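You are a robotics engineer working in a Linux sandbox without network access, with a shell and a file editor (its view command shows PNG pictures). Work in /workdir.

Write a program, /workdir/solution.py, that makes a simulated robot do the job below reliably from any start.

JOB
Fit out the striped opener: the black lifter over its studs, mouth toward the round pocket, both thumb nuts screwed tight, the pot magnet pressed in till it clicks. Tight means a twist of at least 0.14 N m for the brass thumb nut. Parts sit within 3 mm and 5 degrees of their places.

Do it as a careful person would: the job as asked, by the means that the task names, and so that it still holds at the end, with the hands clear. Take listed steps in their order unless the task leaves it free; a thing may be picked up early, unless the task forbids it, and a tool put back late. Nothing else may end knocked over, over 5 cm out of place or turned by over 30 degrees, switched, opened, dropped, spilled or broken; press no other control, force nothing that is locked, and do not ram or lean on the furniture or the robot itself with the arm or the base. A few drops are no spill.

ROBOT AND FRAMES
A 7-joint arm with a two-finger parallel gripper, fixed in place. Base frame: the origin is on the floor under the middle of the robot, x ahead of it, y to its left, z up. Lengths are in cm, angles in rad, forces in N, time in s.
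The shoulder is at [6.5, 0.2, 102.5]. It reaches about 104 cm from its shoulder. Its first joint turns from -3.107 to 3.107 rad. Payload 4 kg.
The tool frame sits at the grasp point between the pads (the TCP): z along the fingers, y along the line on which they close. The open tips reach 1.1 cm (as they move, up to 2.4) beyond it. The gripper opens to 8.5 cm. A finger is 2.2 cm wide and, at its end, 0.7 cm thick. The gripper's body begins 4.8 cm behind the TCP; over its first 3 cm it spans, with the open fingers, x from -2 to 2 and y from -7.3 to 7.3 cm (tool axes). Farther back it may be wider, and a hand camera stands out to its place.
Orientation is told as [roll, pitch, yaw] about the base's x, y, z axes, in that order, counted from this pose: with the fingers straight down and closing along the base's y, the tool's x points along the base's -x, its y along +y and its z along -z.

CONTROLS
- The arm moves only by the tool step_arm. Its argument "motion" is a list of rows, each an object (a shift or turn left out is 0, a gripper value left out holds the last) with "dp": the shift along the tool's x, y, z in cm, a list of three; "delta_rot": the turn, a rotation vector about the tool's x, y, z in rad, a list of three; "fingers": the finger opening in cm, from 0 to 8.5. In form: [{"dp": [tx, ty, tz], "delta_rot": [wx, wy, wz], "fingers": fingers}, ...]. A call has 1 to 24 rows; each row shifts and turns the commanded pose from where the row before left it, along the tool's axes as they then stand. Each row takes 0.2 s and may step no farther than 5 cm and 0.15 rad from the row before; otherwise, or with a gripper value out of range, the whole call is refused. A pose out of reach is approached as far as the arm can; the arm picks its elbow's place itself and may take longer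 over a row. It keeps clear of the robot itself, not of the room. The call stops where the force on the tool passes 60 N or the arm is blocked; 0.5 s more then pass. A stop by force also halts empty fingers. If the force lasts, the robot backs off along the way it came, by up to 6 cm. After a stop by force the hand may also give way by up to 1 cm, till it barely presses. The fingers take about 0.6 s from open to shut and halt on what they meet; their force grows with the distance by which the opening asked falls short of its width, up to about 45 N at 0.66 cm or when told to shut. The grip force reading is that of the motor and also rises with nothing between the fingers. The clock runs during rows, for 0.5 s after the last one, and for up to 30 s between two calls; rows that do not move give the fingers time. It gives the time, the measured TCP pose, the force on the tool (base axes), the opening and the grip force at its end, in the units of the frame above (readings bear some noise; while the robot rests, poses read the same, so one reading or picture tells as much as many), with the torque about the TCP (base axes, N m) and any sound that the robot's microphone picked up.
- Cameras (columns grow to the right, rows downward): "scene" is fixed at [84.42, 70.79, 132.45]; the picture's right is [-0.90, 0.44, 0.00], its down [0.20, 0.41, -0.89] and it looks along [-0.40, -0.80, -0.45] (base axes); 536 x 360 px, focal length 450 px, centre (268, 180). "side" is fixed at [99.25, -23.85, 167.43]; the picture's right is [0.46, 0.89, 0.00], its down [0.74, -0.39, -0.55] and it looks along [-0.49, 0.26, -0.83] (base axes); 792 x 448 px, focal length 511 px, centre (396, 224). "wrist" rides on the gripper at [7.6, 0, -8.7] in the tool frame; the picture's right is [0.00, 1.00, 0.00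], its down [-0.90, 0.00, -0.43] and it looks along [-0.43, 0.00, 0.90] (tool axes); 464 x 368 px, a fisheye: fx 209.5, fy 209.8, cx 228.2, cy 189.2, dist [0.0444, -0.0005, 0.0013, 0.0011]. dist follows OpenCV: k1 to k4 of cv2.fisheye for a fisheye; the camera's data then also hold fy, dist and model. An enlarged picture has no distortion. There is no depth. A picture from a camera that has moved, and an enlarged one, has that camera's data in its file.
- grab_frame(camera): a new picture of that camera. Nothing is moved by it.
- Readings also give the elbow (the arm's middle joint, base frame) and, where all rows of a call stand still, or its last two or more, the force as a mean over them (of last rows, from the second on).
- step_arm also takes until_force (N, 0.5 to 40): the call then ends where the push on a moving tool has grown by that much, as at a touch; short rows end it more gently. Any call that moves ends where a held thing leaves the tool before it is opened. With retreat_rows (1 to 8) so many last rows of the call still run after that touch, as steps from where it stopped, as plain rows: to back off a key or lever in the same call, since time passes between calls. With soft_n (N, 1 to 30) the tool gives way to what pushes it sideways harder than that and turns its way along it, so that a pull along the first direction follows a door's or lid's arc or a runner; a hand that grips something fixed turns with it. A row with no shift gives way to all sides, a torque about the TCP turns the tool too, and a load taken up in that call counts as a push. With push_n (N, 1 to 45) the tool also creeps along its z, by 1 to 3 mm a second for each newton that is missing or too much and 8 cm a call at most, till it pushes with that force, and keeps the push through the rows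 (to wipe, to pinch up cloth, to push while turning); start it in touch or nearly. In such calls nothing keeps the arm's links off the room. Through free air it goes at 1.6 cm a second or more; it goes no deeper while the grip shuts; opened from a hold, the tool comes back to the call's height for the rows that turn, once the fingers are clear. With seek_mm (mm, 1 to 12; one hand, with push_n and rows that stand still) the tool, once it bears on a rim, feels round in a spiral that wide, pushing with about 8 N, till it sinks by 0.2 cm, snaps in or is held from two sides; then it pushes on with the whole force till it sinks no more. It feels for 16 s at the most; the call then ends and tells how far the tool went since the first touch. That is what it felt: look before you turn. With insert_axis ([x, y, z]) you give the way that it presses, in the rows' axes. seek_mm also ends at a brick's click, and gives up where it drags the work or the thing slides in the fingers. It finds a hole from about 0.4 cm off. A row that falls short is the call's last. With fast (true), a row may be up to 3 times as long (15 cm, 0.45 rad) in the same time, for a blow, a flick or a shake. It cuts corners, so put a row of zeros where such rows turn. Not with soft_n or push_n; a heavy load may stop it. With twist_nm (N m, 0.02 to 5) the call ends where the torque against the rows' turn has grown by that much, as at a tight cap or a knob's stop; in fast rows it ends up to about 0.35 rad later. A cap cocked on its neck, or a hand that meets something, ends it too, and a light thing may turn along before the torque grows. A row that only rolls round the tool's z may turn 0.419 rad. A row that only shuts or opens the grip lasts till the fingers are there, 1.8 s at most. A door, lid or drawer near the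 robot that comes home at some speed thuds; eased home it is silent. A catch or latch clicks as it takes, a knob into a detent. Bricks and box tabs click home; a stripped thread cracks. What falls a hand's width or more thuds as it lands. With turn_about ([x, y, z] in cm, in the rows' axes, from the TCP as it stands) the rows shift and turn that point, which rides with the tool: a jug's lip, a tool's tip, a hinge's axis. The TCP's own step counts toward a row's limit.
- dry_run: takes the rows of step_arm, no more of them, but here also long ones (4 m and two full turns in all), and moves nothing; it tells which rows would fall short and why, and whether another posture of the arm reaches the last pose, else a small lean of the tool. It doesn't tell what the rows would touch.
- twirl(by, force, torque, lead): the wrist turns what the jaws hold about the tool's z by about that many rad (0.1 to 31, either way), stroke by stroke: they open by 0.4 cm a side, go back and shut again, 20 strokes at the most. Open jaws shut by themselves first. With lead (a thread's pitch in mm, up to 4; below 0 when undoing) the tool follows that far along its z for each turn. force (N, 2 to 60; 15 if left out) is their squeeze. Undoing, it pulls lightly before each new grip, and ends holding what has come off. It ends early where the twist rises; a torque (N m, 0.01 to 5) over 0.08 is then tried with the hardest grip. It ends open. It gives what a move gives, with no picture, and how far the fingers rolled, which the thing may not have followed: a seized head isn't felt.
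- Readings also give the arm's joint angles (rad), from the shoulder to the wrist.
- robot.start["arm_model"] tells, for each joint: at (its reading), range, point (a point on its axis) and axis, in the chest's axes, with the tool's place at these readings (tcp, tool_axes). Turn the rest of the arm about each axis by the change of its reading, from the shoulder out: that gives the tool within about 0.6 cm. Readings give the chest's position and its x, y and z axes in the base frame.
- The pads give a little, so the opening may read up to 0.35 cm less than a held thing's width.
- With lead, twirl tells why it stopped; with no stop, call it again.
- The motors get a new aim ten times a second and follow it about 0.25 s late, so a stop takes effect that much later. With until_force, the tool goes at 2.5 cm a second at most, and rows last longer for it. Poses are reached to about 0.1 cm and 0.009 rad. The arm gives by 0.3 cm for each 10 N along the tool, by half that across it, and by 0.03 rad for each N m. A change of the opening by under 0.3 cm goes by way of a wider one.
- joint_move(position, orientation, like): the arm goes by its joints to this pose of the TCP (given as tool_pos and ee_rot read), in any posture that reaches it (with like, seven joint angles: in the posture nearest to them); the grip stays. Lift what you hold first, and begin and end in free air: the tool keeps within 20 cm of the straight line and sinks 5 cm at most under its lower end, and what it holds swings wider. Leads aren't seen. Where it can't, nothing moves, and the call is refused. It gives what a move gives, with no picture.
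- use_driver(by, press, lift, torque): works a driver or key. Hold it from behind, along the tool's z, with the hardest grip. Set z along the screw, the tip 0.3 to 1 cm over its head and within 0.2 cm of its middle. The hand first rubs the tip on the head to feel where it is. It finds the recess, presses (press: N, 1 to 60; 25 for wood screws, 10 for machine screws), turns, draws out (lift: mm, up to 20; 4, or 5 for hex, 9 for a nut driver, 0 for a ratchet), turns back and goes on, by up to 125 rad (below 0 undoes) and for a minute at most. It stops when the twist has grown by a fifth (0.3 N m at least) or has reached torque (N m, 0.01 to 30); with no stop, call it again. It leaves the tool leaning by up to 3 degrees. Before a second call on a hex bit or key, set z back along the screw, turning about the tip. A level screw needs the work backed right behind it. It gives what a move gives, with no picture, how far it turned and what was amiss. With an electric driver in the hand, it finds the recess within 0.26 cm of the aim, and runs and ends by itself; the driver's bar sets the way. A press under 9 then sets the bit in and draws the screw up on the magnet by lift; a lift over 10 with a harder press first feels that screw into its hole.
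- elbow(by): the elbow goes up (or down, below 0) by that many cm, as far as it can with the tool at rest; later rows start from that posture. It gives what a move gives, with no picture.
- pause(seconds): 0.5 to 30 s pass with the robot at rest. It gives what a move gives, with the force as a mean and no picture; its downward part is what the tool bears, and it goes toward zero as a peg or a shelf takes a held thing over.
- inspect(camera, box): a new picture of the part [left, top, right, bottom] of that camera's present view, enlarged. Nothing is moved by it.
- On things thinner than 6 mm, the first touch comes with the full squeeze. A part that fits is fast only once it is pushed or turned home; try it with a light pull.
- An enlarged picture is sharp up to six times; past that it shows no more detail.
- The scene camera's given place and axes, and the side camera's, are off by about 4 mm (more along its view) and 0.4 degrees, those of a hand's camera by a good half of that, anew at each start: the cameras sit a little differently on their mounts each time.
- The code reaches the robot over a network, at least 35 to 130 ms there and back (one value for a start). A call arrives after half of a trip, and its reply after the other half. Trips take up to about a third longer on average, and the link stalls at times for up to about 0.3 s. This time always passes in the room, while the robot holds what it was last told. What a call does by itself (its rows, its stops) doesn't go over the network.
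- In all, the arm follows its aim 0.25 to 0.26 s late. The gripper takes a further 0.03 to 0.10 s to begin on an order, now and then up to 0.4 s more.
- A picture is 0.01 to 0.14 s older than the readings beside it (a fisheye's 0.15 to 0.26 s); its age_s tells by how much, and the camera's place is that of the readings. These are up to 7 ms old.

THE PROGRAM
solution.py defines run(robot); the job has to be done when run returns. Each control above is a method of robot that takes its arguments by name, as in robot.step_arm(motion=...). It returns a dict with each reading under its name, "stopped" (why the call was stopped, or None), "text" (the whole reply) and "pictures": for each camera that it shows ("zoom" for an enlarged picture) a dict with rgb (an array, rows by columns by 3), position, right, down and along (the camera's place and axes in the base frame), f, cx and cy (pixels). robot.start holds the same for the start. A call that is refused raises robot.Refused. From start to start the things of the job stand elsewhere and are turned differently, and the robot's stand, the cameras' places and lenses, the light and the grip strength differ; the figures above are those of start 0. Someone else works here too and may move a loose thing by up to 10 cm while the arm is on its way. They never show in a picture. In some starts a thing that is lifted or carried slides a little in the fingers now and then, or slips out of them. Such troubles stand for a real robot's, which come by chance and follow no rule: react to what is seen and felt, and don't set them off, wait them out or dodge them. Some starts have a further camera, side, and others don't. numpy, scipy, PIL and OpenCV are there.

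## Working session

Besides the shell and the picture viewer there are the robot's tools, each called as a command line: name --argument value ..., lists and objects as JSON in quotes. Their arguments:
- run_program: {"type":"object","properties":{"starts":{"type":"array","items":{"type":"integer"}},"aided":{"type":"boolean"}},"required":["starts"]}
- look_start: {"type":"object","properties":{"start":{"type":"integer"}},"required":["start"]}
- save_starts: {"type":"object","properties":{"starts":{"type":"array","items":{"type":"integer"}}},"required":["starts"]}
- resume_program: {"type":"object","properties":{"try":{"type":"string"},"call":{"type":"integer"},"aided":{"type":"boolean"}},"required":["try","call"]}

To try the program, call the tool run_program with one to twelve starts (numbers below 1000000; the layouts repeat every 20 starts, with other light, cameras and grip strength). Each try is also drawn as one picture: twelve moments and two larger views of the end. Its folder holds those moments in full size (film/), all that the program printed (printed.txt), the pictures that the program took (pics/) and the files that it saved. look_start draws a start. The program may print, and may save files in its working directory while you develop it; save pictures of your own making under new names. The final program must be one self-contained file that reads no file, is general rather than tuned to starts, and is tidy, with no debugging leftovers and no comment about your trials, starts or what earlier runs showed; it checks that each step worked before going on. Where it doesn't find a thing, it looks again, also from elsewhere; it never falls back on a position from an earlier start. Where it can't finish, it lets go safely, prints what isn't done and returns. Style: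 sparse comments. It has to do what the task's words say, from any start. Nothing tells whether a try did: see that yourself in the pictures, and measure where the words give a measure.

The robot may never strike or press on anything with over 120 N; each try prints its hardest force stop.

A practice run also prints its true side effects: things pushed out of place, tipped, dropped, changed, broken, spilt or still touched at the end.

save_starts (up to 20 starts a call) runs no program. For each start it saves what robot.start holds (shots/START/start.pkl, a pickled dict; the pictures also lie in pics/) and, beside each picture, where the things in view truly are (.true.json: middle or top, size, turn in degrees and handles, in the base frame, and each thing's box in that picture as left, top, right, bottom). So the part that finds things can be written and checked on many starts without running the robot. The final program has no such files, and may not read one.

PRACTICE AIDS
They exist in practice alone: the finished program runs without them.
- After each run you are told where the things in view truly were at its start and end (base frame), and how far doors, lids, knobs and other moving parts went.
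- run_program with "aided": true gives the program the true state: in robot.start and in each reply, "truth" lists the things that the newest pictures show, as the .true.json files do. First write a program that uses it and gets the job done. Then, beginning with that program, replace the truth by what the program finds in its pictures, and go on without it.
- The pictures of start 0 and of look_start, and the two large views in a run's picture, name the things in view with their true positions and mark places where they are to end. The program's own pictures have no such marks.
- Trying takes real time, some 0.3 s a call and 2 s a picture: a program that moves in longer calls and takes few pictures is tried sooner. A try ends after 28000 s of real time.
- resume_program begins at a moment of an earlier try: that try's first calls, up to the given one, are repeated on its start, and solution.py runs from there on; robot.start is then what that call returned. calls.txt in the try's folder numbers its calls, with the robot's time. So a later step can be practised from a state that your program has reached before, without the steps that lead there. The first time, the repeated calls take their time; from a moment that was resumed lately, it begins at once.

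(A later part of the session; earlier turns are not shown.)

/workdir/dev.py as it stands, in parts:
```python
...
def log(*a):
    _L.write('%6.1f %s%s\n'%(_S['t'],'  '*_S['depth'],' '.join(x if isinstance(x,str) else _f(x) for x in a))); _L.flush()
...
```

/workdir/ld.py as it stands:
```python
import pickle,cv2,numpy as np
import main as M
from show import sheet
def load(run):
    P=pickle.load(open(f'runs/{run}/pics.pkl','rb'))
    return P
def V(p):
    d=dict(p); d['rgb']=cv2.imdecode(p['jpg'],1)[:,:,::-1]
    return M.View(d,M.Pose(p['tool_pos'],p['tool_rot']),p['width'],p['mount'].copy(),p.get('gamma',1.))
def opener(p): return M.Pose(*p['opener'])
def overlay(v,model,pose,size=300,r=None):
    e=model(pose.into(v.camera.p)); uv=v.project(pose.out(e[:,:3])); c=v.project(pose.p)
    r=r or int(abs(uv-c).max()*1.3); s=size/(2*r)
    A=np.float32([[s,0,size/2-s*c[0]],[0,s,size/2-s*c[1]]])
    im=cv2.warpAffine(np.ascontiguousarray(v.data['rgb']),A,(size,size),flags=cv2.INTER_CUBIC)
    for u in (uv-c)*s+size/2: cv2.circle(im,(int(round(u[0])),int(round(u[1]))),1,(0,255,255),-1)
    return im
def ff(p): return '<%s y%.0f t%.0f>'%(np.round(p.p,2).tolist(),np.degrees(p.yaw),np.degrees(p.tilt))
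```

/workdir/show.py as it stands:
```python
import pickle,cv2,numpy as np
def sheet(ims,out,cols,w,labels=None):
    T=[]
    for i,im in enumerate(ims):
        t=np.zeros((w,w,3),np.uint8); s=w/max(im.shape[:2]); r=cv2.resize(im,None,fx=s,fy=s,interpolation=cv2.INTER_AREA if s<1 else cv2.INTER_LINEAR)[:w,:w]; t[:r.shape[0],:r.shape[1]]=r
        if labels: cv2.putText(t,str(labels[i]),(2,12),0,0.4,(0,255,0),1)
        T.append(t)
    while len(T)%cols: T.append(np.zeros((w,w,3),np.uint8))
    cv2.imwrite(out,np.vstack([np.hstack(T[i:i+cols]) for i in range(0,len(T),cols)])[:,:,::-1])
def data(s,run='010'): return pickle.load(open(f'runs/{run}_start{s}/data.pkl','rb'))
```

```bash
cd /workdir && cat p1b_parts.py
```

```text
def rounded(x0, x1, y, radius):
    ring = disc(0, 0, radius, 16)
    return np.vstack([ring + [cx, cy] for cx in (x0 + radius, x1 - radius) for cy in (radius - y, y - radius)])


def prism(*levels):
    """Corners of a convex body from (outline, height) pairs."""
    hulls = [(cv2.convexHull(np.float32(outline))[:, 0], z) for outline, z in levels]
    return np.vstack([np.c_[hull, np.full(len(hull), z)] for hull, z in hulls])


def drum(*profile):
    return prism(*[(disc(0, 0, radius, 32), z) for radius, z in profile])


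def silhouette(pieces, eye, spacing, dark=False):
    """Edges along the outline of convex pieces as seen from eye."""
    along = unit(-eye)
    side = unit(np.cross(along, np.eye(3)[np.argmin(abs(along))]))
    plane = np.array([side, np.cross(along, side)]).T

    def flat(points):
        return np.float32((points - eye) @ plane / ((points - eye) @ along)[:, None] * np.linalg.norm(eye))

    rims = [piece[cv2.convexHull(flat(piece), returnPoints=False)[:, 0]] for piece in pieces]
    groups = []
    for rim in rims:
        ends = np.vstack([rim, rim[:1]])
        run = np.r_[0, np.cumsum(np.linalg.norm(np.diff(flat(ends), axis=0), axis=1))]
        at = np.arange(spacing / 2, run[-1], spacing)
        points = np.stack([np.interp(at, run, column) for column in ends.T], 1)
        tangent = unit(np.diff(ends, axis=0))[np.searchsorted(run, at) - 1]
        across = unit(np.cross(tangent, points - eye))
        outward = across * np.sign(np.sum(across * (points - rim.mean(0)), 1))[:, None]
        edges = np.hstack([points, tangent, dark * outward])
        for outline in (flat(other) for other in rims if other is not rim):
            edges = edges[np.array([cv2.pointPolygonTest(outline, (float(u), float(v)), True) < -.08
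                                    for u, v in flat(edges[:, :3])], bool)]
        groups.append(edges)
    return np.vstack(groups)


def near_rim(eye, radius, z):
    """The part of an end's rim that lies inside the outline."""
    rim = circle([0, 0, z], radius, 30)
    return rim[rim[:, :2] @ eye[:2] > .3 * radius * np.linalg.norm(eye)]


def nut_edges(eye):
    edges, up = [silhouette(NUT.pieces, eye, .16)], unit(eye)[2]
    if up > .3:
        edges += [near_rim(eye, 1.05, .8), circle([0, 0, .85], .3, 24, True)]
    if up < -.3:
        edges += [near_rim(eye, 1.05, -.43), circle([0, 0, -.85], .37, 20), silhouette(NUT.pieces[1:], eye, .16)]
    return np.vstack(edges)


def magnet_edges(eye):
    edges, up = [silhouette(MAGNET.pieces, eye, .16)], unit(eye)[2]
    if up > .15:
        edges.append(circle([0, 0, .62], 1.015, 40, True))
    if up < -.3:
        edges.append(near_rim(eye, 1.19, -.6))
    return np.vstack(edges)


def lifter_edges(eye):
    edges = [silhouette(LIFTER.pieces, eye, .3, dark=True)]
    for y in STUDS[:, 1] if abs(unit(eye)[2]) > .6 else ():
        hole = circle([0, y, 0], .33, 20, True) * np.repeat([1, 1, -1], 3)
        wall_shows = np.sum(hole[:, 6:] * (eye - hole[:, :3]), 1) > 0
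        hole[:, 2] = PLATE * (wall_shows != (eye[2] > 0)) - 1.1
        edges.append(hole)
    return np.vstack(edges)


def site_edges(eye):
    """The opener's edges and those of its studs."""
    edges = [opener_edges(eye)]
    for foot in STUDS:
        stud = np.vstack([silhouette([drum((.28, .3), (.28, 1.32), (.21, 1.4))], eye - foot, .08),
                          circle(UP * STUD_HEIGHT, .21, 16)])
        edges.append(stud[stud[:, 2] > .5] + np.r_[foot, np.zeros(6)])
    return np.vstack(edges)


def chroma(rgb):
    log = np.log(rgb + 12)
    return log[..., 0] - log[..., 1], log[..., 1] - log[..., 2]


def warmth(views, point):
    """How much redder than blue the pictures are about the point."""
    span = np.linspace(-.7, .7, 7)
    return np.median([sum(chroma(view.sample(grid(Pose(point, view.camera.R), span, span))[0])) for view in views])


def brass_colour(rgb):
    red, yellow = chroma(rgb)
    return np.clip((yellow - .8 * red - .15) / .35, 0, 1)


def steel_colour(rgb):
    return np.clip(1.3 - np.hypot(*chroma(rgb)) / .3, .2, 1)


def black_colour(rgb):
    return steel_colour(rgb) * np.clip((150 - grey(rgb)) / 60, 0, 1)


class Part:
    """Origin in the middle of the piece that is gripped, z up when it stands as it is to be fitted.

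    twins are the half turns that leave its outline nearly the same."""

    def __init__(self, edges, colour, pieces, width):
        self.edges, self.colour, self.pieces, self.width = edges, colour, pieces, width
        self.corners = np.vstack(pieces)
        self.body = np.vstack([self.corners * [k, k, 1] for k in (1, .75, .5, .25)])
        self.radius = np.linalg.norm(self.corners, axis=1).max()
        self.round = self.radius < 2
        pivot = Pose(UP * (0 if self.round else PLATE / 2 - 1.1))
        self.twins = [pivot @ Pose([0, 0, 0], turn(PI * axis)) @ pivot.inverse()
                      for axis in np.eye(3)[:1 if self.round else 3]]

    def rest_height(self, R):
        return -(self.corners @ R[2]).min()

    def attitudes(self, tipped):
        """Ways in which it may lie: upright, and with tipped also the others."""
        ways = ([(0, 1), (PI, 1), (PI / 2, 16), (.94, 12), (PI - .7, 8)] if self.round else
                [(0, 72), (PI, 72), (-PI / 2, 72)])
        return [turn(UP * 2 * PI * k / n) @ turn([0, tilt, 0])
                for tilt, n in (ways if tipped else ways[:1]) for k in range(n)]


NUT = Part(nut_edges, brass_colour,
           [drum((1.03, -.45), (1.08, -.39), (1.08, .78), (1.03, .85)),
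            drum((.72, -.85), (.78, -.79), (.78, -.45))], 2.15)
MAGNET = Part(magnet_edges, steel_colour, [drum((1.11, -.6), (1.23, -.48), (1.23, .53), (1.16, .6))], 2.45)
LIFTER = Part(lifter_edges, black_colour,
              [prism(*[(rounded(-1.405, 1.405, 6.11, .72), z) for z in (-1.1, PLATE - 1.1)]),
               prism(*[(rounded(-1.55 + k, 1.55 - k, 1.87 - k, .42 - k), z)
                       for k, z in ((.15, -1.1), (0, -.3), (0, .8), (.25, 1.1))]),
               prism(*[(box(1.3, 3.35, -LIP_WIDTH / 2, LIP_WIDTH / 2), z) for z in (-1.1, PLATE - 1.1)]),
               prism(*[(box(2.9, 3.3, -1.17, 1.17), z) for z in (-1., -.3)])], 3.8)


class Bench:
    """Height map of the jig, the opener and the given (part, pose) pairs. Tools lie behind the track."""
    PIXEL, CORNER, SHAPE = .1, np.array([-70., -30.]), (1250, 800)
    HOLLOWS = [(box(-70, 34, TRACK - .95, TRACK + .95), BENCH - 1), (disc(*POCKET[:2], 1.3), -POCKET_DEPTH)]
    BODIES = [(box(-16.4, 16.5, -8.9, 8.9), -1.9), (OUTLINE, 0.), (box(-20, 45, 21.5, 50), 12.)]
    for s in (1, -1):
        BODIES += [(box(-2.3, 11.4, s * 7.2, s * 8.6), -.3), (box(s * 13.5, s * 15.4, -2.5, 2.5), -.3),
                   (disc(-7.4, s * 3.05, .6), -.3), (disc(*STUDS[0, :2] * [1, s], .35), STUD_HEIGHT)]

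    def __init__(self, opener, things=()):
        self.opener, self.maps = opener, {0: np.full(self.SHAPE, BENCH, np.float32)}
        pieces = [opener.into(pose.out(piece)) for part, pose in things for piece in part.pieces]
        for outline, top in sorted(self.BODIES, key=lambda body: body[1]) + self.HOLLOWS:
            cv2.fillPoly(self.maps[0], [self.cells(outline)[:, ::-1]], float(top))
        for piece in pieces:
            layer = np.full(self.SHAPE, -9, np.float32)
            cv2.fillPoly(layer, [cv2.convexHull(self.cells(piece)[:, ::-1].copy())], float(piece[:, 2].max()))
            self.maps[0] = np.maximum(self.maps[0], layer)

    def cells(self, points):
        return np.int32(np.clip(np.round((points[..., :2] - self.CORNER) / self.PIXEL), 0, np.subtract(self.SHAPE, 1)))

    def height(self, points, margin=0.):
        """Height of the highest thing within margin of each point; of the lowest where margin is below 0."""
        n = int(round(margin / self.PIXEL))
        if n not in self.maps:
            kernel = cv2.getStructuringElement(cv2.MORPH_ELLIPSE, (2 * abs(n) + 1,) * 2)
            self.maps[n] = (cv2.dilate if n > 0 else cv2.erode)(self.maps[0], kernel)
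        cell = self.cells(self.opener.into(points))
        return self.maps[n][cell[..., 0], cell[..., 1]] + self.opener.p[2]

    def misfit(self, part, pose):
        """How far the part would be sunk into things at that pose, or hang in the air."""
        corners, body = pose.out(part.corners), pose.out(part.body)
        return max((self.height(corners, -.4) - corners[:, 2]).max(), (body[:, 2] - self.height(body, .3)).min(), 0)

    def doubt(self, part, pose):
        """What a find's score loses where the dark track may pass for the lifter on its back."""
        return .2 * (part is LIFTER and abs(pose.R[2, 2]) < .8 and abs(self.opener.into(pose.p)[1] - TRACK) < 2.5)

    def rested(self, part, pose):
        """The pose, leaned and lowered till the part lies as low as it can."""
        angles = np.linspace(-.48, .48, 17)
        rotations = turn(grid(Pose([0, 0, 0]), angles, angles).reshape(-1, 3)) @ pose.R
        body = part.body @ np.swapaxes(rotations, 1, 2) + pose.p
        lift = (self.height(body) - body[..., 2]).max(1)
        return Pose(pose.p + UP * lift.min(), rotations[lift.argmin()])

    def crowding(self, points):
        """Above 10 where the points would run into something, 0 where they are well clear."""
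        return sum(weight * np.clip((self.height(points, margin) + .1 - points[:, 2]).max() / .3, 0, 1)
                   for margin, weight in ((0, 20), (.2, 3), (.4, 1.5), (.7, .5)))


def edge_maps(rgb, longest):
    """For 16 directions: how clearly the picture changes that way, and how clearly it brightens.

    Lines along the bench that are longer than longest pixels don't count."""
    layers = [np.log(grey(rgb) + 25), *chroma(rgb)]
    slopes = np.array([np.gradient(cv2.GaussianBlur(layer, (0, 0), .8)) for layer in layers])
    signed, free = [], []
    for k, angle in enumerate(np.arange(16) * PI / 8):
        along = slopes[:, 0] * np.cos(angle) + slopes[:, 1] * np.sin(angle)
        aside = abs(slopes[:, 1] * np.cos(angle) - slopes[:, 0] * np.sin(angle))
        bar = np.ones((longest, 1) if 2 <= k % 8 <= 6 else (1, longest))
        for maps, strength in ((signed, along[0] - .7 * aside[0]), (free, (abs(along) - .7 * aside).max(0))):
            edge = cv2.dilate(np.float32(np.tanh(np.maximum(strength, 0) / .06)), np.ones((2, 2)))
            maps.append(edge - .8 * cv2.morphologyEx(edge, cv2.MORPH_OPEN, bar))
    return np.array([free, signed])


def spot(view, bench, part, area, tipped=False):
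    """(score, pose) for what looks like the part within area (x0, x1, y0, y1 in the opener's frame)."""
    opener, found = bench.opener, []
    pixel = .1 if part.round else .2
    pad = int(part.radius / pixel) + 2
    for level, limits in ((BENCH, (-50, 35, -14, 23)), (-1.9, (-17, 17, -9.5, 9.5)), (0., (-16, 16, -9, 9))):
        low, high = np.maximum(area[::2], limits[::2]), np.minimum(area[1::2], limits[1::2])
        if (high - low).min() < .3:
            continue
        xs, ys = (np.arange(a - pad * pixel, b + pad * pixel, pixel) for a, b in zip(low, high))
        inner, last_z = np.s_[pad:len(xs) - pad, pad:len(ys) - pad], None
        for R in part.attitudes(tipped):
            edges = part.edges(R.T @ UP * 60)
            offsets, centre_z = edges[:, :3] @ R.T, level + part.rest_height(R)
            z = round(centre_z + np.median(offsets[:, 2]), 1)
            if last_z is None or abs(z - last_z) > .25:
                points, last_z = grid(opener, xs, ys, z), z
                rgb, inside = view.sample(points)
                shows = np.float32(inside & ~view.behind_fingers(points))
                maps, colour = edge_maps(rgb, 2 * pad + 15) * shows, np.float32(part.colour(rgb) * shows)
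                ground = np.clip(bench.height(points[inner]) - opener.p[2], BENCH, 0)
                borne = cv2.dilate(np.uint8(abs(ground - level) < .5), np.ones((pad, pad))) > 0
                borne &= ground < level + (.5 if part.round else 2)
            across = np.where(edges[:, 6:].any(1, keepdims=True), edges[:, 6:] @ R.T, np.cross(edges[:, 3:6] @ R.T, UP))
            bins = np.round(np.arctan2(across[:, 1], across[:, 0]) * 8 / PI).astype(int) % 16
            cells = np.round(offsets[:, :2] / pixel).astype(int) + pad
            rows, columns = ground.shape
            shape = sum(maps[int(signed), b, i:i + rows, j:j + columns]
                        for signed, b, (i, j) in zip(edges[:, 6:].any(1), bins, cells)) / len(cells)
            inward = pad + np.round((cells[::4] - pad) * .6).astype(int)
            tone = sum(colour[i:i + rows, j:j + columns] for i, j in inward) / len(inward)
            score = shape * np.sqrt(tone) * borne
            for i, j in np.argwhere((score > .25) & (score == maximum_filter(score, 15))):
                found.append((float(score[i, j]), opener @ Pose([xs[i + pad], ys[j + pad], centre_z], R)))
    return sorted(found, key=lambda hit: -hit[0])


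def distinct(hits, apart):
    """The best hit of each place."""
    kept = []
    for hit in sorted(hits, key=lambda hit: -hit[0]):
        if all(gap(hit[1], other[1]) > apart for other in kept):
            kept.append(hit)
    return kept


def guesses(bench, part, hits):
    """Poses to start a fit from: lying flat, and tipped or leaning on something."""
    if part.round:
        middle = hits[0].p
        flat = [Pose([*middle[:2], bench.height(middle, margin) + part.rest_height(R)], R)
                for R in part.attitudes(True)[:2] for margin in (0, .9)]
        uneven = bench.height(middle, -.5) < bench.height(middle, 1.5) - .5
        return flat, [pose.moved(UP * z) for pose in hits[:30] for z in ((0, -.7, .7) if uneven else (0,))]
    ways = [[pose for pose in hits if round(pose.R[2, 2]) == up][:2] for up in (1, 0, -1)]
    flat = [pose @ Pose.level([0, 0, 0], yaw) for poses in ways for pose in poses for yaw in (0, PI)]
    tipped = [pose @ Pose([0, 0, .4], turn(lean)) for pose in flat[::2]
              for lean in ([.2, 0, 0], [-.2, 0, 0], [0, .35, 0], [0, -.35, 0])]
    return flat, tipped + [bench.rested(part, pose @ Pose([x, y, 0]))
                           for pose in flat[::2] for x in (-.5, .5) for y in np.linspace(-1.8, 1.8, 7)]


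def evidence(match):
    return np.sum(match - .35)


def best_fit(views, bench, part, starts):
    """The pose that explains the most edges, from any of these starts, and the share of edges found."""
    def refine(poses, widths):
        fits = [fit(views, part.edges, pose, [.5] * 3 + [.3] * 3, widths) for pose in poses]
        fits = [(pose, match - .5 * max(bench.misfit(part, pose) - .25, 0)) for pose, match in fits]
        return sorted(fits, key=lambda result: -evidence(result[1]))

    poses = [pose for pose, _ in refine(starts, (.5, .3, .2, .12))[:5]]
    poses += [pose @ twin for pose in poses for twin in part.twins]
    pose, match = refine(poses, (.3, .2, .12, .08))[0]
    return pose, match.mean()
```

```bash
cd /workdir && cat p1_vision.py p2_arm.py
```

```text
"""Fits out the striped opener: lifter over the studs, two thumb nuts, pot magnet."""
import contextlib
import functools
import itertools

import cv2
import numpy as np
from scipy.ndimage import gaussian_filter1d, maximum_filter
from scipy.spatial.transform import Rotation

PI = np.pi
UP = np.array([0., 0., 1.])
TOOL_DOWN = np.diag([-1., 1., -1.])
CAMERA = np.array([7.6, 0., -8.7])
UPPER_ARM, FOREARM, WRIST = 42.1, 31.4, 31.
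FIXED = 1e-4
TIGHT = .14

# Opener's frame: origin in the middle of its top face, x toward the pocket. Lengths in cm.
OUTLINE = np.array([(14, 0), (13.95, 2), (13.7, 3.6), (13, 5.3), (11.5, 6.6), (9.5, 7.2), (7.5, 7.25), (5, 6.9),
                    (2, 6.1), (0, 5.3), (-3.6, 3.65), (-4.5, 2.9), (-9.6, 2.4), (-10.6, 2.7), (-12.1, 3.45),
                    (-13.1, 3.2), (-13.7, 2.2), (-13.85, 0)])
OUTLINE = np.vstack([OUTLINE, OUTLINE[-2:0:-1] * [1, -1]])
STRIPES = (3.61, 4.49, 5.265)
STUDS = np.array([[3.55, 4.91, 0.], [3.55, -4.91, 0.]])
POCKET = np.array([10.5, 0., 0.])
HANG_HOLE = (-11.62, .72)
BENCH, TRACK, STUD_HEIGHT, PITCH, POCKET_DEPTH = -3.1, 14., 1.4, .1, .8
PLATE, LIP_WIDTH = .38, 3.16


def unit(v):
    return v / (np.linalg.norm(v, axis=-1, keepdims=True) + 1e-12)


def turn(vector):
    return Rotation.from_rotvec(vector).as_matrix()


def rotation_vector(R):
    return Rotation.from_matrix(R).as_rotvec()


def finger_reach(opening):
    return np.interp(opening, [0, 2.2, 3.3, 5, 8.5], [2.4, 2.39, 2.3, 2.06, 1.1])


class Pose:
    def __init__(self, p, R=np.eye(3)):
        self.p, self.R = np.array(p, float), np.array(R, float)

    @staticmethod
    def level(p, yaw):
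        return Pose(p, turn(UP * yaw))

    def out(self, points):
        return np.asarray(points) @ self.R.T + self.p

    def into(self, points):
        return (np.asarray(points) - self.p) @ self.R

    def __matmul__(self, other):
        return Pose(self.out(other.p), self.R @ other.R)

    def moved(self, vector):
        return Pose(self.p + vector, self.R)

    def inverse(self):
        return Pose(-self.p @ self.R, self.R.T)

    @property
    def yaw(self):
        return np.arctan2(self.R[1, 0], self.R[0, 0])

    @property
    def tilt(self):
        return np.arccos(np.clip(self.R[2, 2], -1, 1))


def gap(a, b):
    return np.hypot(*(a.p - b.p)[:2])


class View:
    """A picture of the hand camera. mount holds the shift and turn of the camera from its given place."""

    def __init__(self, picture, tool, opening, mount, gamma=1.):
        self.data, self.tool, self.opening, self.mount = picture, tool, opening, mount
        self.rgb = cv2.GaussianBlur(np.float32(255 * (np.asarray(picture['rgb']) / 255) ** gamma), (0, 0), .7)

    @property
    def camera(self):
        d, R = self.data, self.tool.R
        axes = np.array([d['right'], d['down'], d['along']], float).T
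        return Pose(d['position'] + R @ self.mount[:3], turn(R @ self.mount[3:]) @ axes)

    def project(self, points):
        d, q = self.data, self.camera.into(points)
        if d.get('model') == 'fisheye':
            r = np.hypot(q[..., 0], q[..., 1]) + 1e-9
            angle = np.arctan2(r, q[..., 2])
            scale = angle * np.polyval([*d['dist'][::-1], 1], angle ** 2) / r
        else:
            scale = 1 / np.maximum(q[..., 2], 1e-3)
        return q[..., :2] * scale[..., None] * [d['f'], d.get('fy', d['f'])] + [d['cx'] - .5, d['cy'] - .5]

    def sample(self, points):
        """Colours at a two-dimensional array of points, and whether they lie in the picture."""
        uv = np.clip(self.project(points), -9, 9999).astype(np.float32)
        inside = np.all((uv >= 0) & (uv <= np.array(self.rgb.shape[1::-1]) - 1), -1)
        return cv2.remap(self.rgb, uv[..., 0], uv[..., 1], cv2.INTER_LINEAR, borderMode=cv2.BORDER_REPLICATE), inside

    def behind_fingers(self, points):
        ray = self.tool.into(points) - CAMERA
        tip, hidden = finger_reach(self.opening), np.zeros(ray.shape[:-1], bool)
        for back in (0, .4, .8, 1.3, 2, 2.8, 3.7, 4.7, 6):
            t = (tip - back - CAMERA[2]) / np.maximum(ray[..., 2], .1)
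            x, y = CAMERA[0] + t * ray[..., 0], abs(t * ray[..., 1]) - self.opening / 2
            hidden |= (t < 1) & (abs(x) < 1.2 + .05 * back) & (y > 0) & (y < .85 + .35 * back)
        return hidden


def grid(pose, xs, ys, z=0.):
    x, y = np.meshgrid(xs, ys, indexing='ij')
    return pose.out(np.stack([x, y, np.full_like(x, z)], -1))


def grey(rgb):
    return rgb @ np.float32([.3, .5, .2])


def correlate(image, template, mask):
    """Normalised correlation with a template that counts only where mask is set."""
    mask = mask.astype(np.float32) / mask.sum()
    centred = template - (template * mask).sum()
    mean, square, product = (cv2.filter2D(a, -1, k.astype(np.float32), borderType=cv2.BORDER_REPLICATE)
                             for a, k in ((image, mask), (image * image, mask), (image, mask * centred)))
    return product / np.sqrt((np.maximum(square - mean ** 2, 0) + .01) * (mask * centred ** 2).sum())


def draw(polygons, yaw, pixel, reach):
    """Top view of (polygon, value) pairs, rows along x."""
    n = 2 * int(reach / pixel) + 1
    image = np.zeros((4 * n, 4 * n), np.float32)
    for polygon, value in polygons:
        xy = np.asarray(polygon, float) @ turn(UP * yaw)[:2, :2].T
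        cv2.fillPoly(image, [np.int32(np.round(xy[:, ::-1] * 4 / pixel + 2 * n - .5))], value)
    return cv2.resize(image, (n, n), interpolation=cv2.INTER_AREA)


def box(x0, x1, y0, y1):
    return np.array([(x0, y0), (x1, y0), (x1, y1), (x0, y1)], float)


def disc(x, y, radius, n=24):
    a = np.arange(n) * 2 * PI / n
    return np.stack([x + radius * np.cos(a), y + radius * np.sin(a)], 1)


# An edge is a row of: point, tangent, direction toward its brighter side (zero where that isn't known).
def line(a, b, n, bright=(0, 0, 0)):
    a, b = np.array(a, float), np.array(b, float)
    return np.hstack([np.linspace(a, b, n), np.tile(unit(b - a), (n, 1)), np.tile(bright, (n, 1))])


def circle(centre, radius, n, bright_outside=False):
    radial = np.c_[disc(0, 0, 1, n), np.zeros(n)]
    return np.hstack([centre + radius * radial, np.cross(UP, radial), radial * bright_outside])


def opener_edges(eye):
    edges = [circle([HANG_HOLE[0], 0, 0], HANG_HOLE[1], 60, True), circle(POCKET, 1.265, 40, True)]
    for side in (1, -1):
        for y, first, sign in zip(STRIPES, (-2.5, -.8, 1.3), (-1, 1, -1)):
            edges.append(line([first, side * y, 0], [12.2, side * y, 0], 30, [0, side * sign, 0]))
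    return np.vstack(edges)


def find_edges(view, model, pose, width, smooth=.025):
    """Model edges with the direction across them, and the offset and strength of the picture's edge there."""
    eye = view.camera.p
    edges = model(pose.into(eye))
    points, tangent, bright = pose.out(edges[:, :3]), edges[:, 3:6] @ pose.R.T, edges[:, 6:] @ pose.R.T
    across = unit(np.cross(tangent, points - eye))
    sign = np.sign(np.sum(across * bright, 1))
    step = max(width / 25, .008)
    offsets = np.arange(-int(width / step) - 6, int(width / step) + 7) * step
    rgb, inside = view.sample(points[:, None] + offsets[:, None] * across[:, None])
    sigma = max(smooth / step, 1.)
    slope = gaussian_filter1d(rgb, sigma, axis=1, order=1) * sigma * 2.5
    level = gaussian_filter1d(grey(rgb), 4 * sigma, axis=1) + 25
    tint = slope - grey(slope)[..., None] * rgb / (grey(rgb)[..., None] + 5)
    free = np.sqrt(grey(slope) ** 2 + 2 * np.sum(tint ** 2, -1))
    strength = np.where(sign[:, None] == 0, free, sign[:, None] * grey(slope))
    peak = np.zeros(strength.shape, bool)
    peak[:, 5:-5] = (strength[:, 5:-5] >= strength[:, 4:-6]) & (strength[:, 5:-5] > strength[:, 6:-4])
    merit = np.where(peak, np.tanh(strength / level / .3) * np.exp(-.7 * (offsets / width) ** 2), 0)
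    rows, best = np.arange(len(points)), np.clip(merit.argmax(1), 1, len(offsets) - 2)
    a, b, c = (strength[rows, best + k] for k in (-1, 0, 1))
    offset = offsets[best] + step * np.clip(.5 * (a - c) / np.minimum(a - 2 * b + c, -1e-6), -.5, .5)
    weight = np.tanh(np.maximum(b, 0) / level[rows, best] / .15) * (merit[rows, best] > 0)
    keep = inside.all(1) & ~view.behind_fingers(points)
    return points[keep], across[keep], offset[keep], weight[keep]


def fit(views, model, pose, spread, widths, axes=np.eye(3), calibrate=False):
    """Pose that lays the model on the pictures' edges, and how well each of its edges is found there (0 to 1).

    spread: how far the pose may be from the given one, along and about the axes.
    With calibrate, the camera's mount is corrected as well."""
    mount, moved = views[0].mount, np.zeros(6)
    prior = np.r_[1 / np.square(spread), 1 / np.square([.3] * 3 + [.006] * 3) if calibrate else [1e12] * 6]
    for width in widths:
        rows, offsets, weights = [], [], []
        for view in views:
            points, across, offset, weight = find_edges(view, model, pose, width, max(.025, width / 8))
            lever = np.cross(points - view.camera.p, across)
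            rows.append(np.hstack([across @ axes, np.cross(points - pose.p, across) @ axes,
                                   -across @ view.tool.R, -lever @ view.tool.R]))
            offsets.append(offset)
            weights.append(weight)
        J, offset, weight = np.vstack(rows), np.concatenate(offsets), np.concatenate(weights)
        if len(offset) < 20:
            return pose, np.zeros(20)
        change, drift = np.zeros(12), np.r_[moved, mount * calibrate]
        for scale in np.geomspace(width, max(width / 6, .02), 5):
            w = weight / (1 + ((offset - J @ change) / scale) ** 2) ** 2 / .05 ** 2
            change = np.linalg.solve(J.T @ (J * w[:, None]) + np.diag(prior), J.T @ (w * offset) - prior * drift)
        pose = Pose(pose.p + axes @ change[:3], turn(axes @ change[3:6]) @ pose.R)
        moved += change[:6]
        if calibrate:
            mount += change[6:]
    return pose, weight * np.exp(-.5 * ((offset - J @ change) / .04) ** 2)


def spot_opener(view):
    """Poses at which the picture shows something like the opener's pattern, over all turns and a range of heights."""
    eye, pixel = view.camera.p, .5
    pattern = [(box(-2.5, -1.4, -3.3, 3.3), -.3), (disc(HANG_HOLE[0], 0, HANG_HOLE[1]), -1)]
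    for s in (1, -1):
        pattern += [(box(-4, 14, s * STRIPES[0], s * STRIPES[1]), -1), (box(-1, 14, s * STRIPES[2], s * 8), -1)]
    yaws = np.radians(np.arange(0, 360, 5))
    templates = [(cv2.GaussianBlur(draw(pattern, y, pixel, 15), (0, 0), .6), draw([(OUTLINE, 1)], y, pixel, 15) > .9)
                 for y in yaws]
    hits = []
    for drop in np.geomspace(24, 54, 15):
        span = np.arange(-.9 * drop, .9 * drop, pixel)
        points = grid(Pose(eye), span, span, -drop)
        rgb, inside = view.sample(points)
        shows = inside & (cv2.dilate(np.uint8(view.behind_fingers(points)), np.ones((5, 5))) == 0)
        image = np.log(grey(rgb) + 20)
        image = cv2.GaussianBlur(np.where(shows, image, np.percentile(image[shows], 80)).astype(np.float32), (0, 0), .6)
        lit = cv2.blur(np.float32(shows & (grey(rgb) > 70)), (21, 21)) > .5
        match = np.array([correlate(image, template, mask) * lit for template, mask in templates])
        k, i, j = np.unravel_index(match.argmax(), match.shape)
        if match[k, i, j] > .5:
            hits.append(Pose.level(points[i, j], yaws[k]))
    return hits


def hand(p, yaw, pitch=0.):
    """Tool pose; a positive pitch points the fingers toward the camera's side."""
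    return Pose(p, turn(UP * yaw) @ TOOL_DOWN @ turn([0, pitch, 0]))


def azimuth(p):
    return np.arctan2(p[1], p[0])


def lean(pose):
    """Rotation vector that tips a hand from straight down to where this one points."""
    return unit(np.cross(pose.R[:, 2], UP)) * (PI - pose.tilt)


def swing(pose):
    """Turn of the hand from the yaw at which its camera is on the side away from the robot."""
    y = turn(-lean(pose)) @ pose.R[:, 1]
    return (np.arctan2(-y[0], y[1]) - azimuth(pose.p)) % (2 * PI) - PI


def heading(pose):
    """Yaw of the hand, counted so that the last joint never winds up."""
    return azimuth(pose.p) - PI + swing(pose)


def with_camera_at(p, yaw, pitch):
    return hand(p, yaw, pitch) @ Pose(-CAMERA)


@functools.lru_cache(None)
def hand_points(opening):
    """Points on the fingers, the gripper's body, the wrist and the camera, in the tool frame."""
    def slab(x0, x1, y0, y1, z, nx, ny):
        return grid(Pose([0, 0, 0]), np.linspace(x0, x1, nx), np.linspace(y0, y1, ny), z).reshape(-1, 3)

    slabs = [slab(-half, half, s * opening / 2, s * (opening / 2 + thick), finger_reach(opening) - back, 6, 3)
             for back, half, thick in ((0, 1.1, .7), (.6, 1.1, .7), (1.2, 1.1, .9), (2, 1.1, 1.3), (3, 1.1, 1.7),
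                                       (4, 1.3, 2.2), (5.5, 1.6, 3.5)) for s in (1, -1)]
    slabs += [slab(-2, 2, -7.3, 7.3, -4.8, 3, 9), slab(-4.4, 4.4, -7.3, 7.3, -7.8, 3, 9)]
    slabs += [slab(-4.7, 4.7, -4.7, 4.7, z, 3, 5) for z in (-12, -16, -21, -26, -31)]
    return np.vstack(slabs + [slab(5.5, 10, -2.3, 2.3, z, 4, 4) for z in (-6.8, -11)])


def between(a, b, step, angle_step=.12):
    """Poses from a to b, on a way that is straight for the wrist as well as for the fingers."""
    start, end = (np.r_[pose.p, lean(pose), heading(pose)] for pose in (a, b))
    shift, tip, sweep = (np.linalg.norm(change) for change in np.split(end - start, (3, 6)))
    n = int(max(shift / step, (tip + sweep) / angle_step)) + 1
    return [Pose(s[:3], turn(s[3:6]) @ hand(s[:3], s[6]).R) for s in np.linspace(start, end, n + 1)[1:]]


class Setback(Exception):
    """The step in hand has to begin again; near is where its part was last."""

    def __init__(self, reason, near=None):
        super().__init__(reason)
        self.near = near


class Arm:
    """Keeps the measured pose (tool) and the commanded one (aim)."""

    def __init__(self, robot):
        self.robot, self.mount = robot, np.zeros(6)
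        self.take(robot.start, True)
        picture = robot.start['pictures']['wrist']
        self.lens = View(picture, self.tool, self.width, self.mount)
        washed_out = np.mean(np.min(picture['rgb'], 2) > 250)
        self.gamma = np.interp(washed_out, [.15, .45], [1, 2.6])
        self.shoulder = np.add(robot.start['chest position'], robot.start['arm_model']['point'][1])

    def take(self, reply, resync=False):
        self.reply, self.width = reply, reply['width']
        self.tool = Pose(reply['tool_pos'], Rotation.from_euler('xyz', reply['ee_rot']).as_matrix() @ TOOL_DOWN)
        self.cut_short = bool(reply['stopped']) or 'out of reach' in reply['text']
        if resync or self.cut_short:
            self.aim = self.tool
        return reply

    def overreach(self, pose):
        return max(np.linalg.norm(pose.out([0, 0, -WRIST]) - self.shoulder) - 72., 0.)

    def within_reach(self, pose):
        return pose.moved(-1.2 * self.overreach(pose) * unit(pose.p * [1, 1, 0]))

    def strain(self, pose):
        """Above 10 where the arm can't take the pose, small where it is at ease."""
        span = pose.out([0, 0, -WRIST]) - self.shoulder
        length = np.linalg.norm(span)
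        droop = np.arccos(np.clip((length ** 2 + FOREARM ** 2 - UPPER_ARM ** 2) / (2 * length * FOREARM), -1, 1))
        forearm = turn(droop * unit(np.cross(UP, span))) @ unit(span)
        bent = np.arccos(np.clip(forearm @ pose.R[:, 2], -1, 1)) - 1.95
        wound = abs(swing(pose)) - 2.4 + max(pose.R[2, 0], 0) * 1.15
        reach = (length < 30) + min(self.overreach(pose), 2)
        return 20 * reach + 100 * max(bent, wound, 0) + .1 * abs(swing(pose))

    def rows(self, poses, step):
        rows, last = [], self.aim
        for pose in poses:
            for new in between(last, pose, step):
                rows.append({'dp': last.into(new.p).tolist(), 'delta_rot': rotation_vector(last.R.T @ new.R).tolist()})
                last = new
        return rows

    def move(self, *poses, step=3., fingers=None, still=0, **options):
        """Goes through the poses; tells whether it got to the last."""
        rows = self.rows(poses, step) + [{}] * still
        if fingers is not None:
            rows[0] = dict(rows[0], fingers=float(fingers))
        self.aim = poses[-1] if poses else self.aim
        for first in range(0, len(rows), 24):
            self.take(self.robot.step_arm(motion=rows[first:first + 24], **options))
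            if self.cut_short:
                return False
        return True

    def shift(self, vector, **options):
        return self.move(self.aim.moved(vector), **options)

    def travel(self, pose, height, **options):
        """Up to the height, across, and down to the pose."""
        way = [pose]
        if np.hypot(*(pose.p - self.aim.p)[:2]) > 1 or np.linalg.norm(pose.R - self.aim.R) > .1:
            ends = [Pose([*end.p[:2], max(height, end.p[2])], end.R) for end in (self.aim, pose)]
            way = [end for end, low in zip(ends, (self.aim, pose)) if end.p[2] > low.p[2] + .1] + way
        arrived = self.move(*way, **options)
        self.aim = Pose(self.tool.p, self.aim.R)
        return arrived

    def settle(self, pose, tolerance=.04):
        """Trims the aim till the measured pose is the one wanted."""
        self.move(pose, step=1., still=1)
        for _ in range(6):
            error, twist = pose.p - self.tool.p, rotation_vector(pose.R @ self.tool.R.T)
            if self.cut_short or np.linalg.norm(error * [1, 1, .4]) < tolerance and np.linalg.norm(twist) < .008:
                break
            self.move(Pose(self.aim.p + .6 * error, turn(.6 * twist) @ self.aim.R))
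        if np.linalg.norm(pose.p - self.tool.p) > .35 or np.linalg.norm(pose.R - self.tool.R) > .07:
            raise Setback('the hand does not get to its place', pose.p)

    def grip(self, opening):
        self.take(self.robot.step_arm(motion=[{'fingers': float(opening)}]))

    def twist(self):
        """Torque on the resting tool about the upright."""
        return np.mean([self.take(self.robot.pause(seconds=.5))['torque'][2] for _ in range(4)])

    def unwind(self):
        """Rolls the hand till the last joint is in the middle of its range."""
        roll = self.reply['joint angles'][6]
        n = int(abs(roll) / .2) + 1
        self.take(self.robot.step_arm(motion=[{'delta_rot': [0, 0, roll / n]}] * n + [{}]), True)

    def unfold(self, pose):
        """Goes by the joints into the posture with the elbow up."""
        angles = Rotation.from_matrix(pose.R @ TOOL_DOWN).as_euler('xyz')
        self.take(self.robot.joint_move(position=pose.p.tolist(), orientation=angles.tolist(),
                                        like=[azimuth(pose.p), .5, 0, 1.3, 0, 1.1, 0]), True)

    def look(self, target, radius):
        """An enlarged picture of what lies within radius of target."""
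        lens = self.lens
        point, size = lens.tool.out(self.tool.into(target)), np.array(lens.rgb.shape[1::-1])
        half = np.clip(lens.data['f'] * np.arctan(radius / np.linalg.norm(point - lens.camera.p)), 39, 150)
        centre = np.clip(lens.project(point), half, size - half)
        frame = [int(round(v)) for v in (*(centre - half), *(centre + half))]
        picture = self.robot.inspect(camera='wrist', box=frame)['pictures']['zoom']
        return View(picture, self.tool, self.width, self.mount, self.gamma)
```

```bash
cd /workdir && awk '$1>=720 && $1<=737' runs/027_start1017/log.txt | cut -c1-330; ls runs/027_start1017 runs/027_start1017/film; grep -n "72[0-9]\.\|73[0-9]\." runs/027_start1017/calls.txt | head -30
```

```text
 720.4       . [51.97, 7.47, 92.28] [-0.002, 0.004, -2.99] F [-0.3, -0.1, 0.5] T [0.0, -0.01, 0.01] w 8.510 j [0.02, 1.64, 1.02, 0.0] 
 720.4       pic V67 lifter[59.4, 4.0, 87.2] y-90 t0 mb nut[54.6, 5.0, 87.3] y53 t0 mb nut[64.4, 4.9, 87.3] y-33 t0 magnet[49.2, 7.3, 83.6] y6 t0
 720.4       < best_fit [<[49.16, 7.39, 83.63] y-179.2 t2.3>, 0.801]
 720.4       < fit [V66, V67] magnet_edges [<[49.17, 7.38, 83.63] y-179.4 t0.0>, m0.79/180]
 720.4     < measure <[49.17, 7.38, 83.63] y-179.4 t0.0>
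 720.4   < locate <[49.17, 7.38, 83.63] y-179.4 t0.0>
 720.4   > pick  pot magnet <[49.17, 7.38, 83.63] y-179.4 t0.0> <[48.87, 7.38, 85.9] y-0.0 t180.0> 2.450 3.750
 725.2     . [48.96, 7.42, 87.63] [-0.002, 0.002, -3.137] F [0.7, -0.5, 0.1] T [0.01, 0.0, 0.01] w 3.750 j [0.04, 1.8, 0.84, -0.13] 
 725.2     pic V68 lifter[59.4, 4.0, 87.2] y-90 t0 mb nut[54.6, 5.0, 87.3] y53 t0 mb nut[64.4, 4.9, 87.3] y-33 t0 magnet[49.2, 7.3, 83.6] y6 t0
 725.2     < fit [V68] magnet_edges [<[49.17, 7.43, 83.64] y-179.3 t0.1>, m0.78/92]
 726.3     . [48.88, 7.44, 87.77] [-0.002, 0.002, -3.135] F [-0.9, 0.5, 0.7] T [-0.02, 0.02, -0.01] w 3.750 j [0.04, 1.8, 0.84, -0.13] 
 727.5     . [48.88, 7.43, 86.17] [-0.002, 0.0, -3.137] F [-0.6, -0.1, -0.2] T [-0.01, 0.02, -0.02] w 3.750 j [0.04, 1.82, 0.8, -0.13] 
 728.4     . [48.85, 7.42, 85.95] [-0.002, 0.002, -3.137] F [0.4, -0.3, 0.1] T [0.02, -0.02, -0.02] w 3.750 j [0.04, 1.83, 0.79, -0.13] 
 729.4     . [48.85, 7.42, 85.96] [-0.002, 0.002, -3.137] F [-0.9, -0.1, 0.7] T [0.03, -0.03, -0.01] w 2.460 j [0.04, 1.83, 0.79, -0.13] 
 729.4     pic V69 lifter[59.4, 4.0, 87.2] y-90 t0 mb nut[54.6, 5.0, 87.3] y53 t0 mb nut[64.4, 4.9, 87.3] y-33 t0 magnet[49.2, 7.5, 83.6] y6 t0
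 729.4     < fit [V69] magnet_edges [<[49.19, 7.5, 83.64] y-179.4 t0.1>, m0.69/85]
 729.4   < pick None
 729.4   > insert  <[10.5, 0.0, 0.15] y0.0 t0.0> 0.450
 731.6     . [53.22, 7.4, 92.2] [-0.002, 0.0, -3.137] F [-0.4, 0.0, 0.3] T [0.02, 0.03, 0.0] w 0.020 j [0.05, 1.59, 1.04, -0.12] heard: thud, thud | stopped in row 8: the held thing left the tool; the commanded pose is now the measured one
 733.1 . [53.33, 7.33, 98.39] [-0.002, 0.002, -3.137] F [-0.6, -0.6, -0.3] T [0.02, 0.02, 0.01] w 0.020 j [0.05, 1.48, 1.21, -0.12] 
 734.1 . [53.32, 7.35, 98.3] [-0.002, 0.001, -3.0] F [0.3, -0.8, -0.2] T [-0.01, 0.02, 0.01] w 8.470 j [0.02, 1.48, 1.21, -0.0] 
 735.3 . [53.23, 7.38, 98.32] [-0.002, 0.001, -3.002] F [0.2, 0.2, 0.2] T [0.03, -0.01, 0.02] w 8.470 j [-0.14, 1.48, 1.21, -0.07] 
 735.3 > fit_magnet  [53.22, 7.4, 92.2]
 735.3   > locate  pot magnet [53.22, 7.4, 92.2]
 736.6       . [46.12, 7.07, 99.71] [0.0, 0.068, -3.072] F [-0.5, 0.2, 0.0] T [-0.02, 0.02, 0.01] w 8.470 j [-0.14, 1.75, 1.09, -0.15] 
 736.6       pic V70 lifter[59.4, 4.0, 87.2] y-90 t0 mb nut[54.6, 5.0, 87.3] y53 t0 mb nut[64.4, 4.9, 87.3] y-33 t0 magnet[12.6, -12.6, 5.8] y19 t90
 736.6     < overlook [[0.556, <[59.07, 2.89, 87.33] y69.7 t90.0>], [0.502, <[56.48, 5.09, 87.33] y69.7 t90.0>], [0.312, <[62.78, 4.98, 87.33] y69.7 t90.0>], [0.311, <[45.58, 7.01, 84.23] y69.7 t90.0>] ..8]
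runs/027_start1017:
calls.txt
film
film.png
log.txt
pics
pics.pkl
printed.txt
solution.py

runs/027_start1017/film:
00_0s.png
01_44s.png
02_85s.png
03_111s.png
04_143s.png
05_200s.png
06_328s.png
07_543s.png
08_720s.png
09_891s.png
10_1224s.png
11_1319s.png
271:271 720.4 s step_arm
272:272 720.5 s inspect
273:273 725.2 s step_arm
274:274 725.3 s inspect
275:275 726.3 s step_arm
276:276 727.5 s step_arm
277:277 728.4 s step_arm
278:278 729.4 s step_arm
279:279 729.4 s inspect
280:280 731.6 s step_arm
281:281 733.1 s step_arm
282:282 734.1 s step_arm
283:283 735.3 s joint_move
284:284 736.6 s step_arm
285:285 736.7 s inspect
286:286 739.0 s step_arm
287:287 739.1 s inspect
```

```bash
cd /workdir && cat > t35.py <<'E'
import glob,re,numpy as np
for f in sorted(glob.glob('runs/*/log.txt')):
    run=f.split('/')[1]
    if run[:3] not in('016','017','027'): continue
    L=open(f).read().split('\n')
    last=None
    for i,l in enumerate(L):
        if '> pick' in l: last=(i,l)
        if 'left the tool' in l and last:
            name=re.search(r'pick\s+([a-z ]+?) <',last[1]).group(1)
            start=re.search(r'<(\[[^]]*\])',last[1]).group(1)
            pos=re.search(r'\. (\[[^]]*\])',l).group(1)
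            nxt=next((m for m in L[i:] if 'pic V' in m),'')
            key={'thumb nut':'mb nut','pot magnet':'magnet','lifter':'lifter'}[name]
            print(run,name,'from',start,'stop',pos,re.search(r'(heard[^|]*)?\|? ?stopped in row \d+',l).group(0)[:50],'->',re.findall(key+r'(\[[^]]*\] y-?\d+ t\d+)',nxt))
E
python3 t35.py | cut -c1-250
```

```text
016_start23 thumb nut from [65.27, 30.54, 84.03] stop [63.45, 22.85, 92.32]  stopped in row 10 -> ['[44.3, 2.2, 83.8] y-71 t0', '[68.5, 30.0, 83.4] y161 t142']
016_start23 thumb nut from [62.68, 36.63, 83.63] stop [45.0, -3.48, 89.03]  stopped in row 22 -> ['[59.4, -0.1, 87.3] y-97 t0', '[49.6, 0.0, 87.4] y52 t180']
016_start24 thumb nut from [38.53, 22.61, 83.92] stop [41.11, 1.47, 88.81]  stopped in row 15 -> ['[54.3, 4.9, 87.6] y106 t1', '[44.5, 4.9, 87.4] y99 t1']
016_start25 thumb nut from [39.31, 8.15, 83.95] stop [41.25, -2.53, 88.96]  stopped in row 9 -> ['[54.3, -0.1, 87.5] y-130 t1', '[44.5, 0.0, 87.4] y-174 t1']
016_start30 thumb nut from [37.79, 9.93, 83.81] stop [41.54, 1.8, 89.04]  stopped in row 12 -> ['[44.5, 5.0, 87.4] y-177 t1', '[54.3, 4.9, 87.6] y51 t1']
016_start32 thumb nut from [42.35, 10.81, 83.88] stop [49.47, 8.48, 90.6] | stopped in row 1 -> ['[59.4, 10.0, 87.3] y111 t0', '[49.6, 9.9, 87.3] y173 t0']
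017_start23 lifter from [56.37, -22.09, 84.18] stop [56.02, -17.73, 89.96]  stopped in row 7 -> ['[55.7, -22.5, 84.1] y-152 t0']
017_start23 lifter from [47.26, -22.79, 84.15] stop [51.64, -10.65, 89.81]  stopped in row 13 -> ['[49.1, -16.8, 84.7] y-123 t9']
017_start23 thumb nut from [44.2, 2.16, 83.9] stop [47.16, 0.04, 92.39]  stopped in row 10 -> ['[46.2, 3.1, 86.4] y0 t90', '[59.4, -0.1, 87.3] y3 t0']
017_start23 thumb nut from [46.16, 3.02, 86.45] stop [48.92, -17.24, 88.86]  stopped in row 1 -> ['[56.5, -17.2, 83.8] y-60 t0', '[59.4, -0.1, 87.3] y3 t0']
017_start25 lifter from [49.58, -18.53, 84.08] stop [49.7, -15.93, 90.0]  stopped in row 8 -> ['[49.6, -17.6, 84.1] y87 t0']
017_start25 thumb nut from [39.32, 8.14, 83.87] stop [50.11, 0.84, 92.33]  stopped in row 15 -> ['[55.4, 34.8, 83.8] y-74 t0', '[47.2, 4.0, 87.0] y-173 t0']
027_start1012 pot magnet from [54.51, 43.82, 83.57] stop [53.41, 15.27, 91.91]  stopped in row 24 -> ['[53.6, 20.8, 86.7] y-84 t0']
027_start1017 thumb nut from [55.4, 39.44, 83.85] stop [60.89, 27.15, 89.63]  stopped in row 15 -> ['[56.3, 32.5, 83.8] y104 t0', '[59.8, 33.4, 83.8] y22 t0']
027_start1017 pot magnet from [49.17, 7.38, 83.63] stop [53.22, 7.4, 92.2] heard: thud, thud | stopped in row 8 -> ['[12.6, -12.6, 5.8] y19 t90']
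027_start1019 thumb nut from [57.18, 30.28, 83.9] stop [60.37, 14.61, 89.67]  stopped in row 15 -> ['[59.2, 25.1, 83.8] y161 t180', '[49.2, 3.5, 83.8] y172 t0']
027_start1019 thumb nut from [51.66, 28.01, 83.91] stop [58.15, 27.94, 88.47]  stopped in row 9 -> ['[52.4, 28.1, 83.8] y165 t0', '[64.4, 0.0, 87.3] y147 t0']
```

```bash
cd /workdir && cat > t36.py <<'E'
from ld import *
P=load('027_start1017')
ims=[cv2.resize(np.ascontiguousarray(V(P[i]).data['rgb']),(400,400)) for i in (65,69,70,94,96,99)]
cv2.imwrite('pics/o.png',np.vstack([np.hstack(ims[:3]),np.hstack(ims[3:])])[:,:,::-1])
E
python3 t36.py
```

```text
(no output)
```

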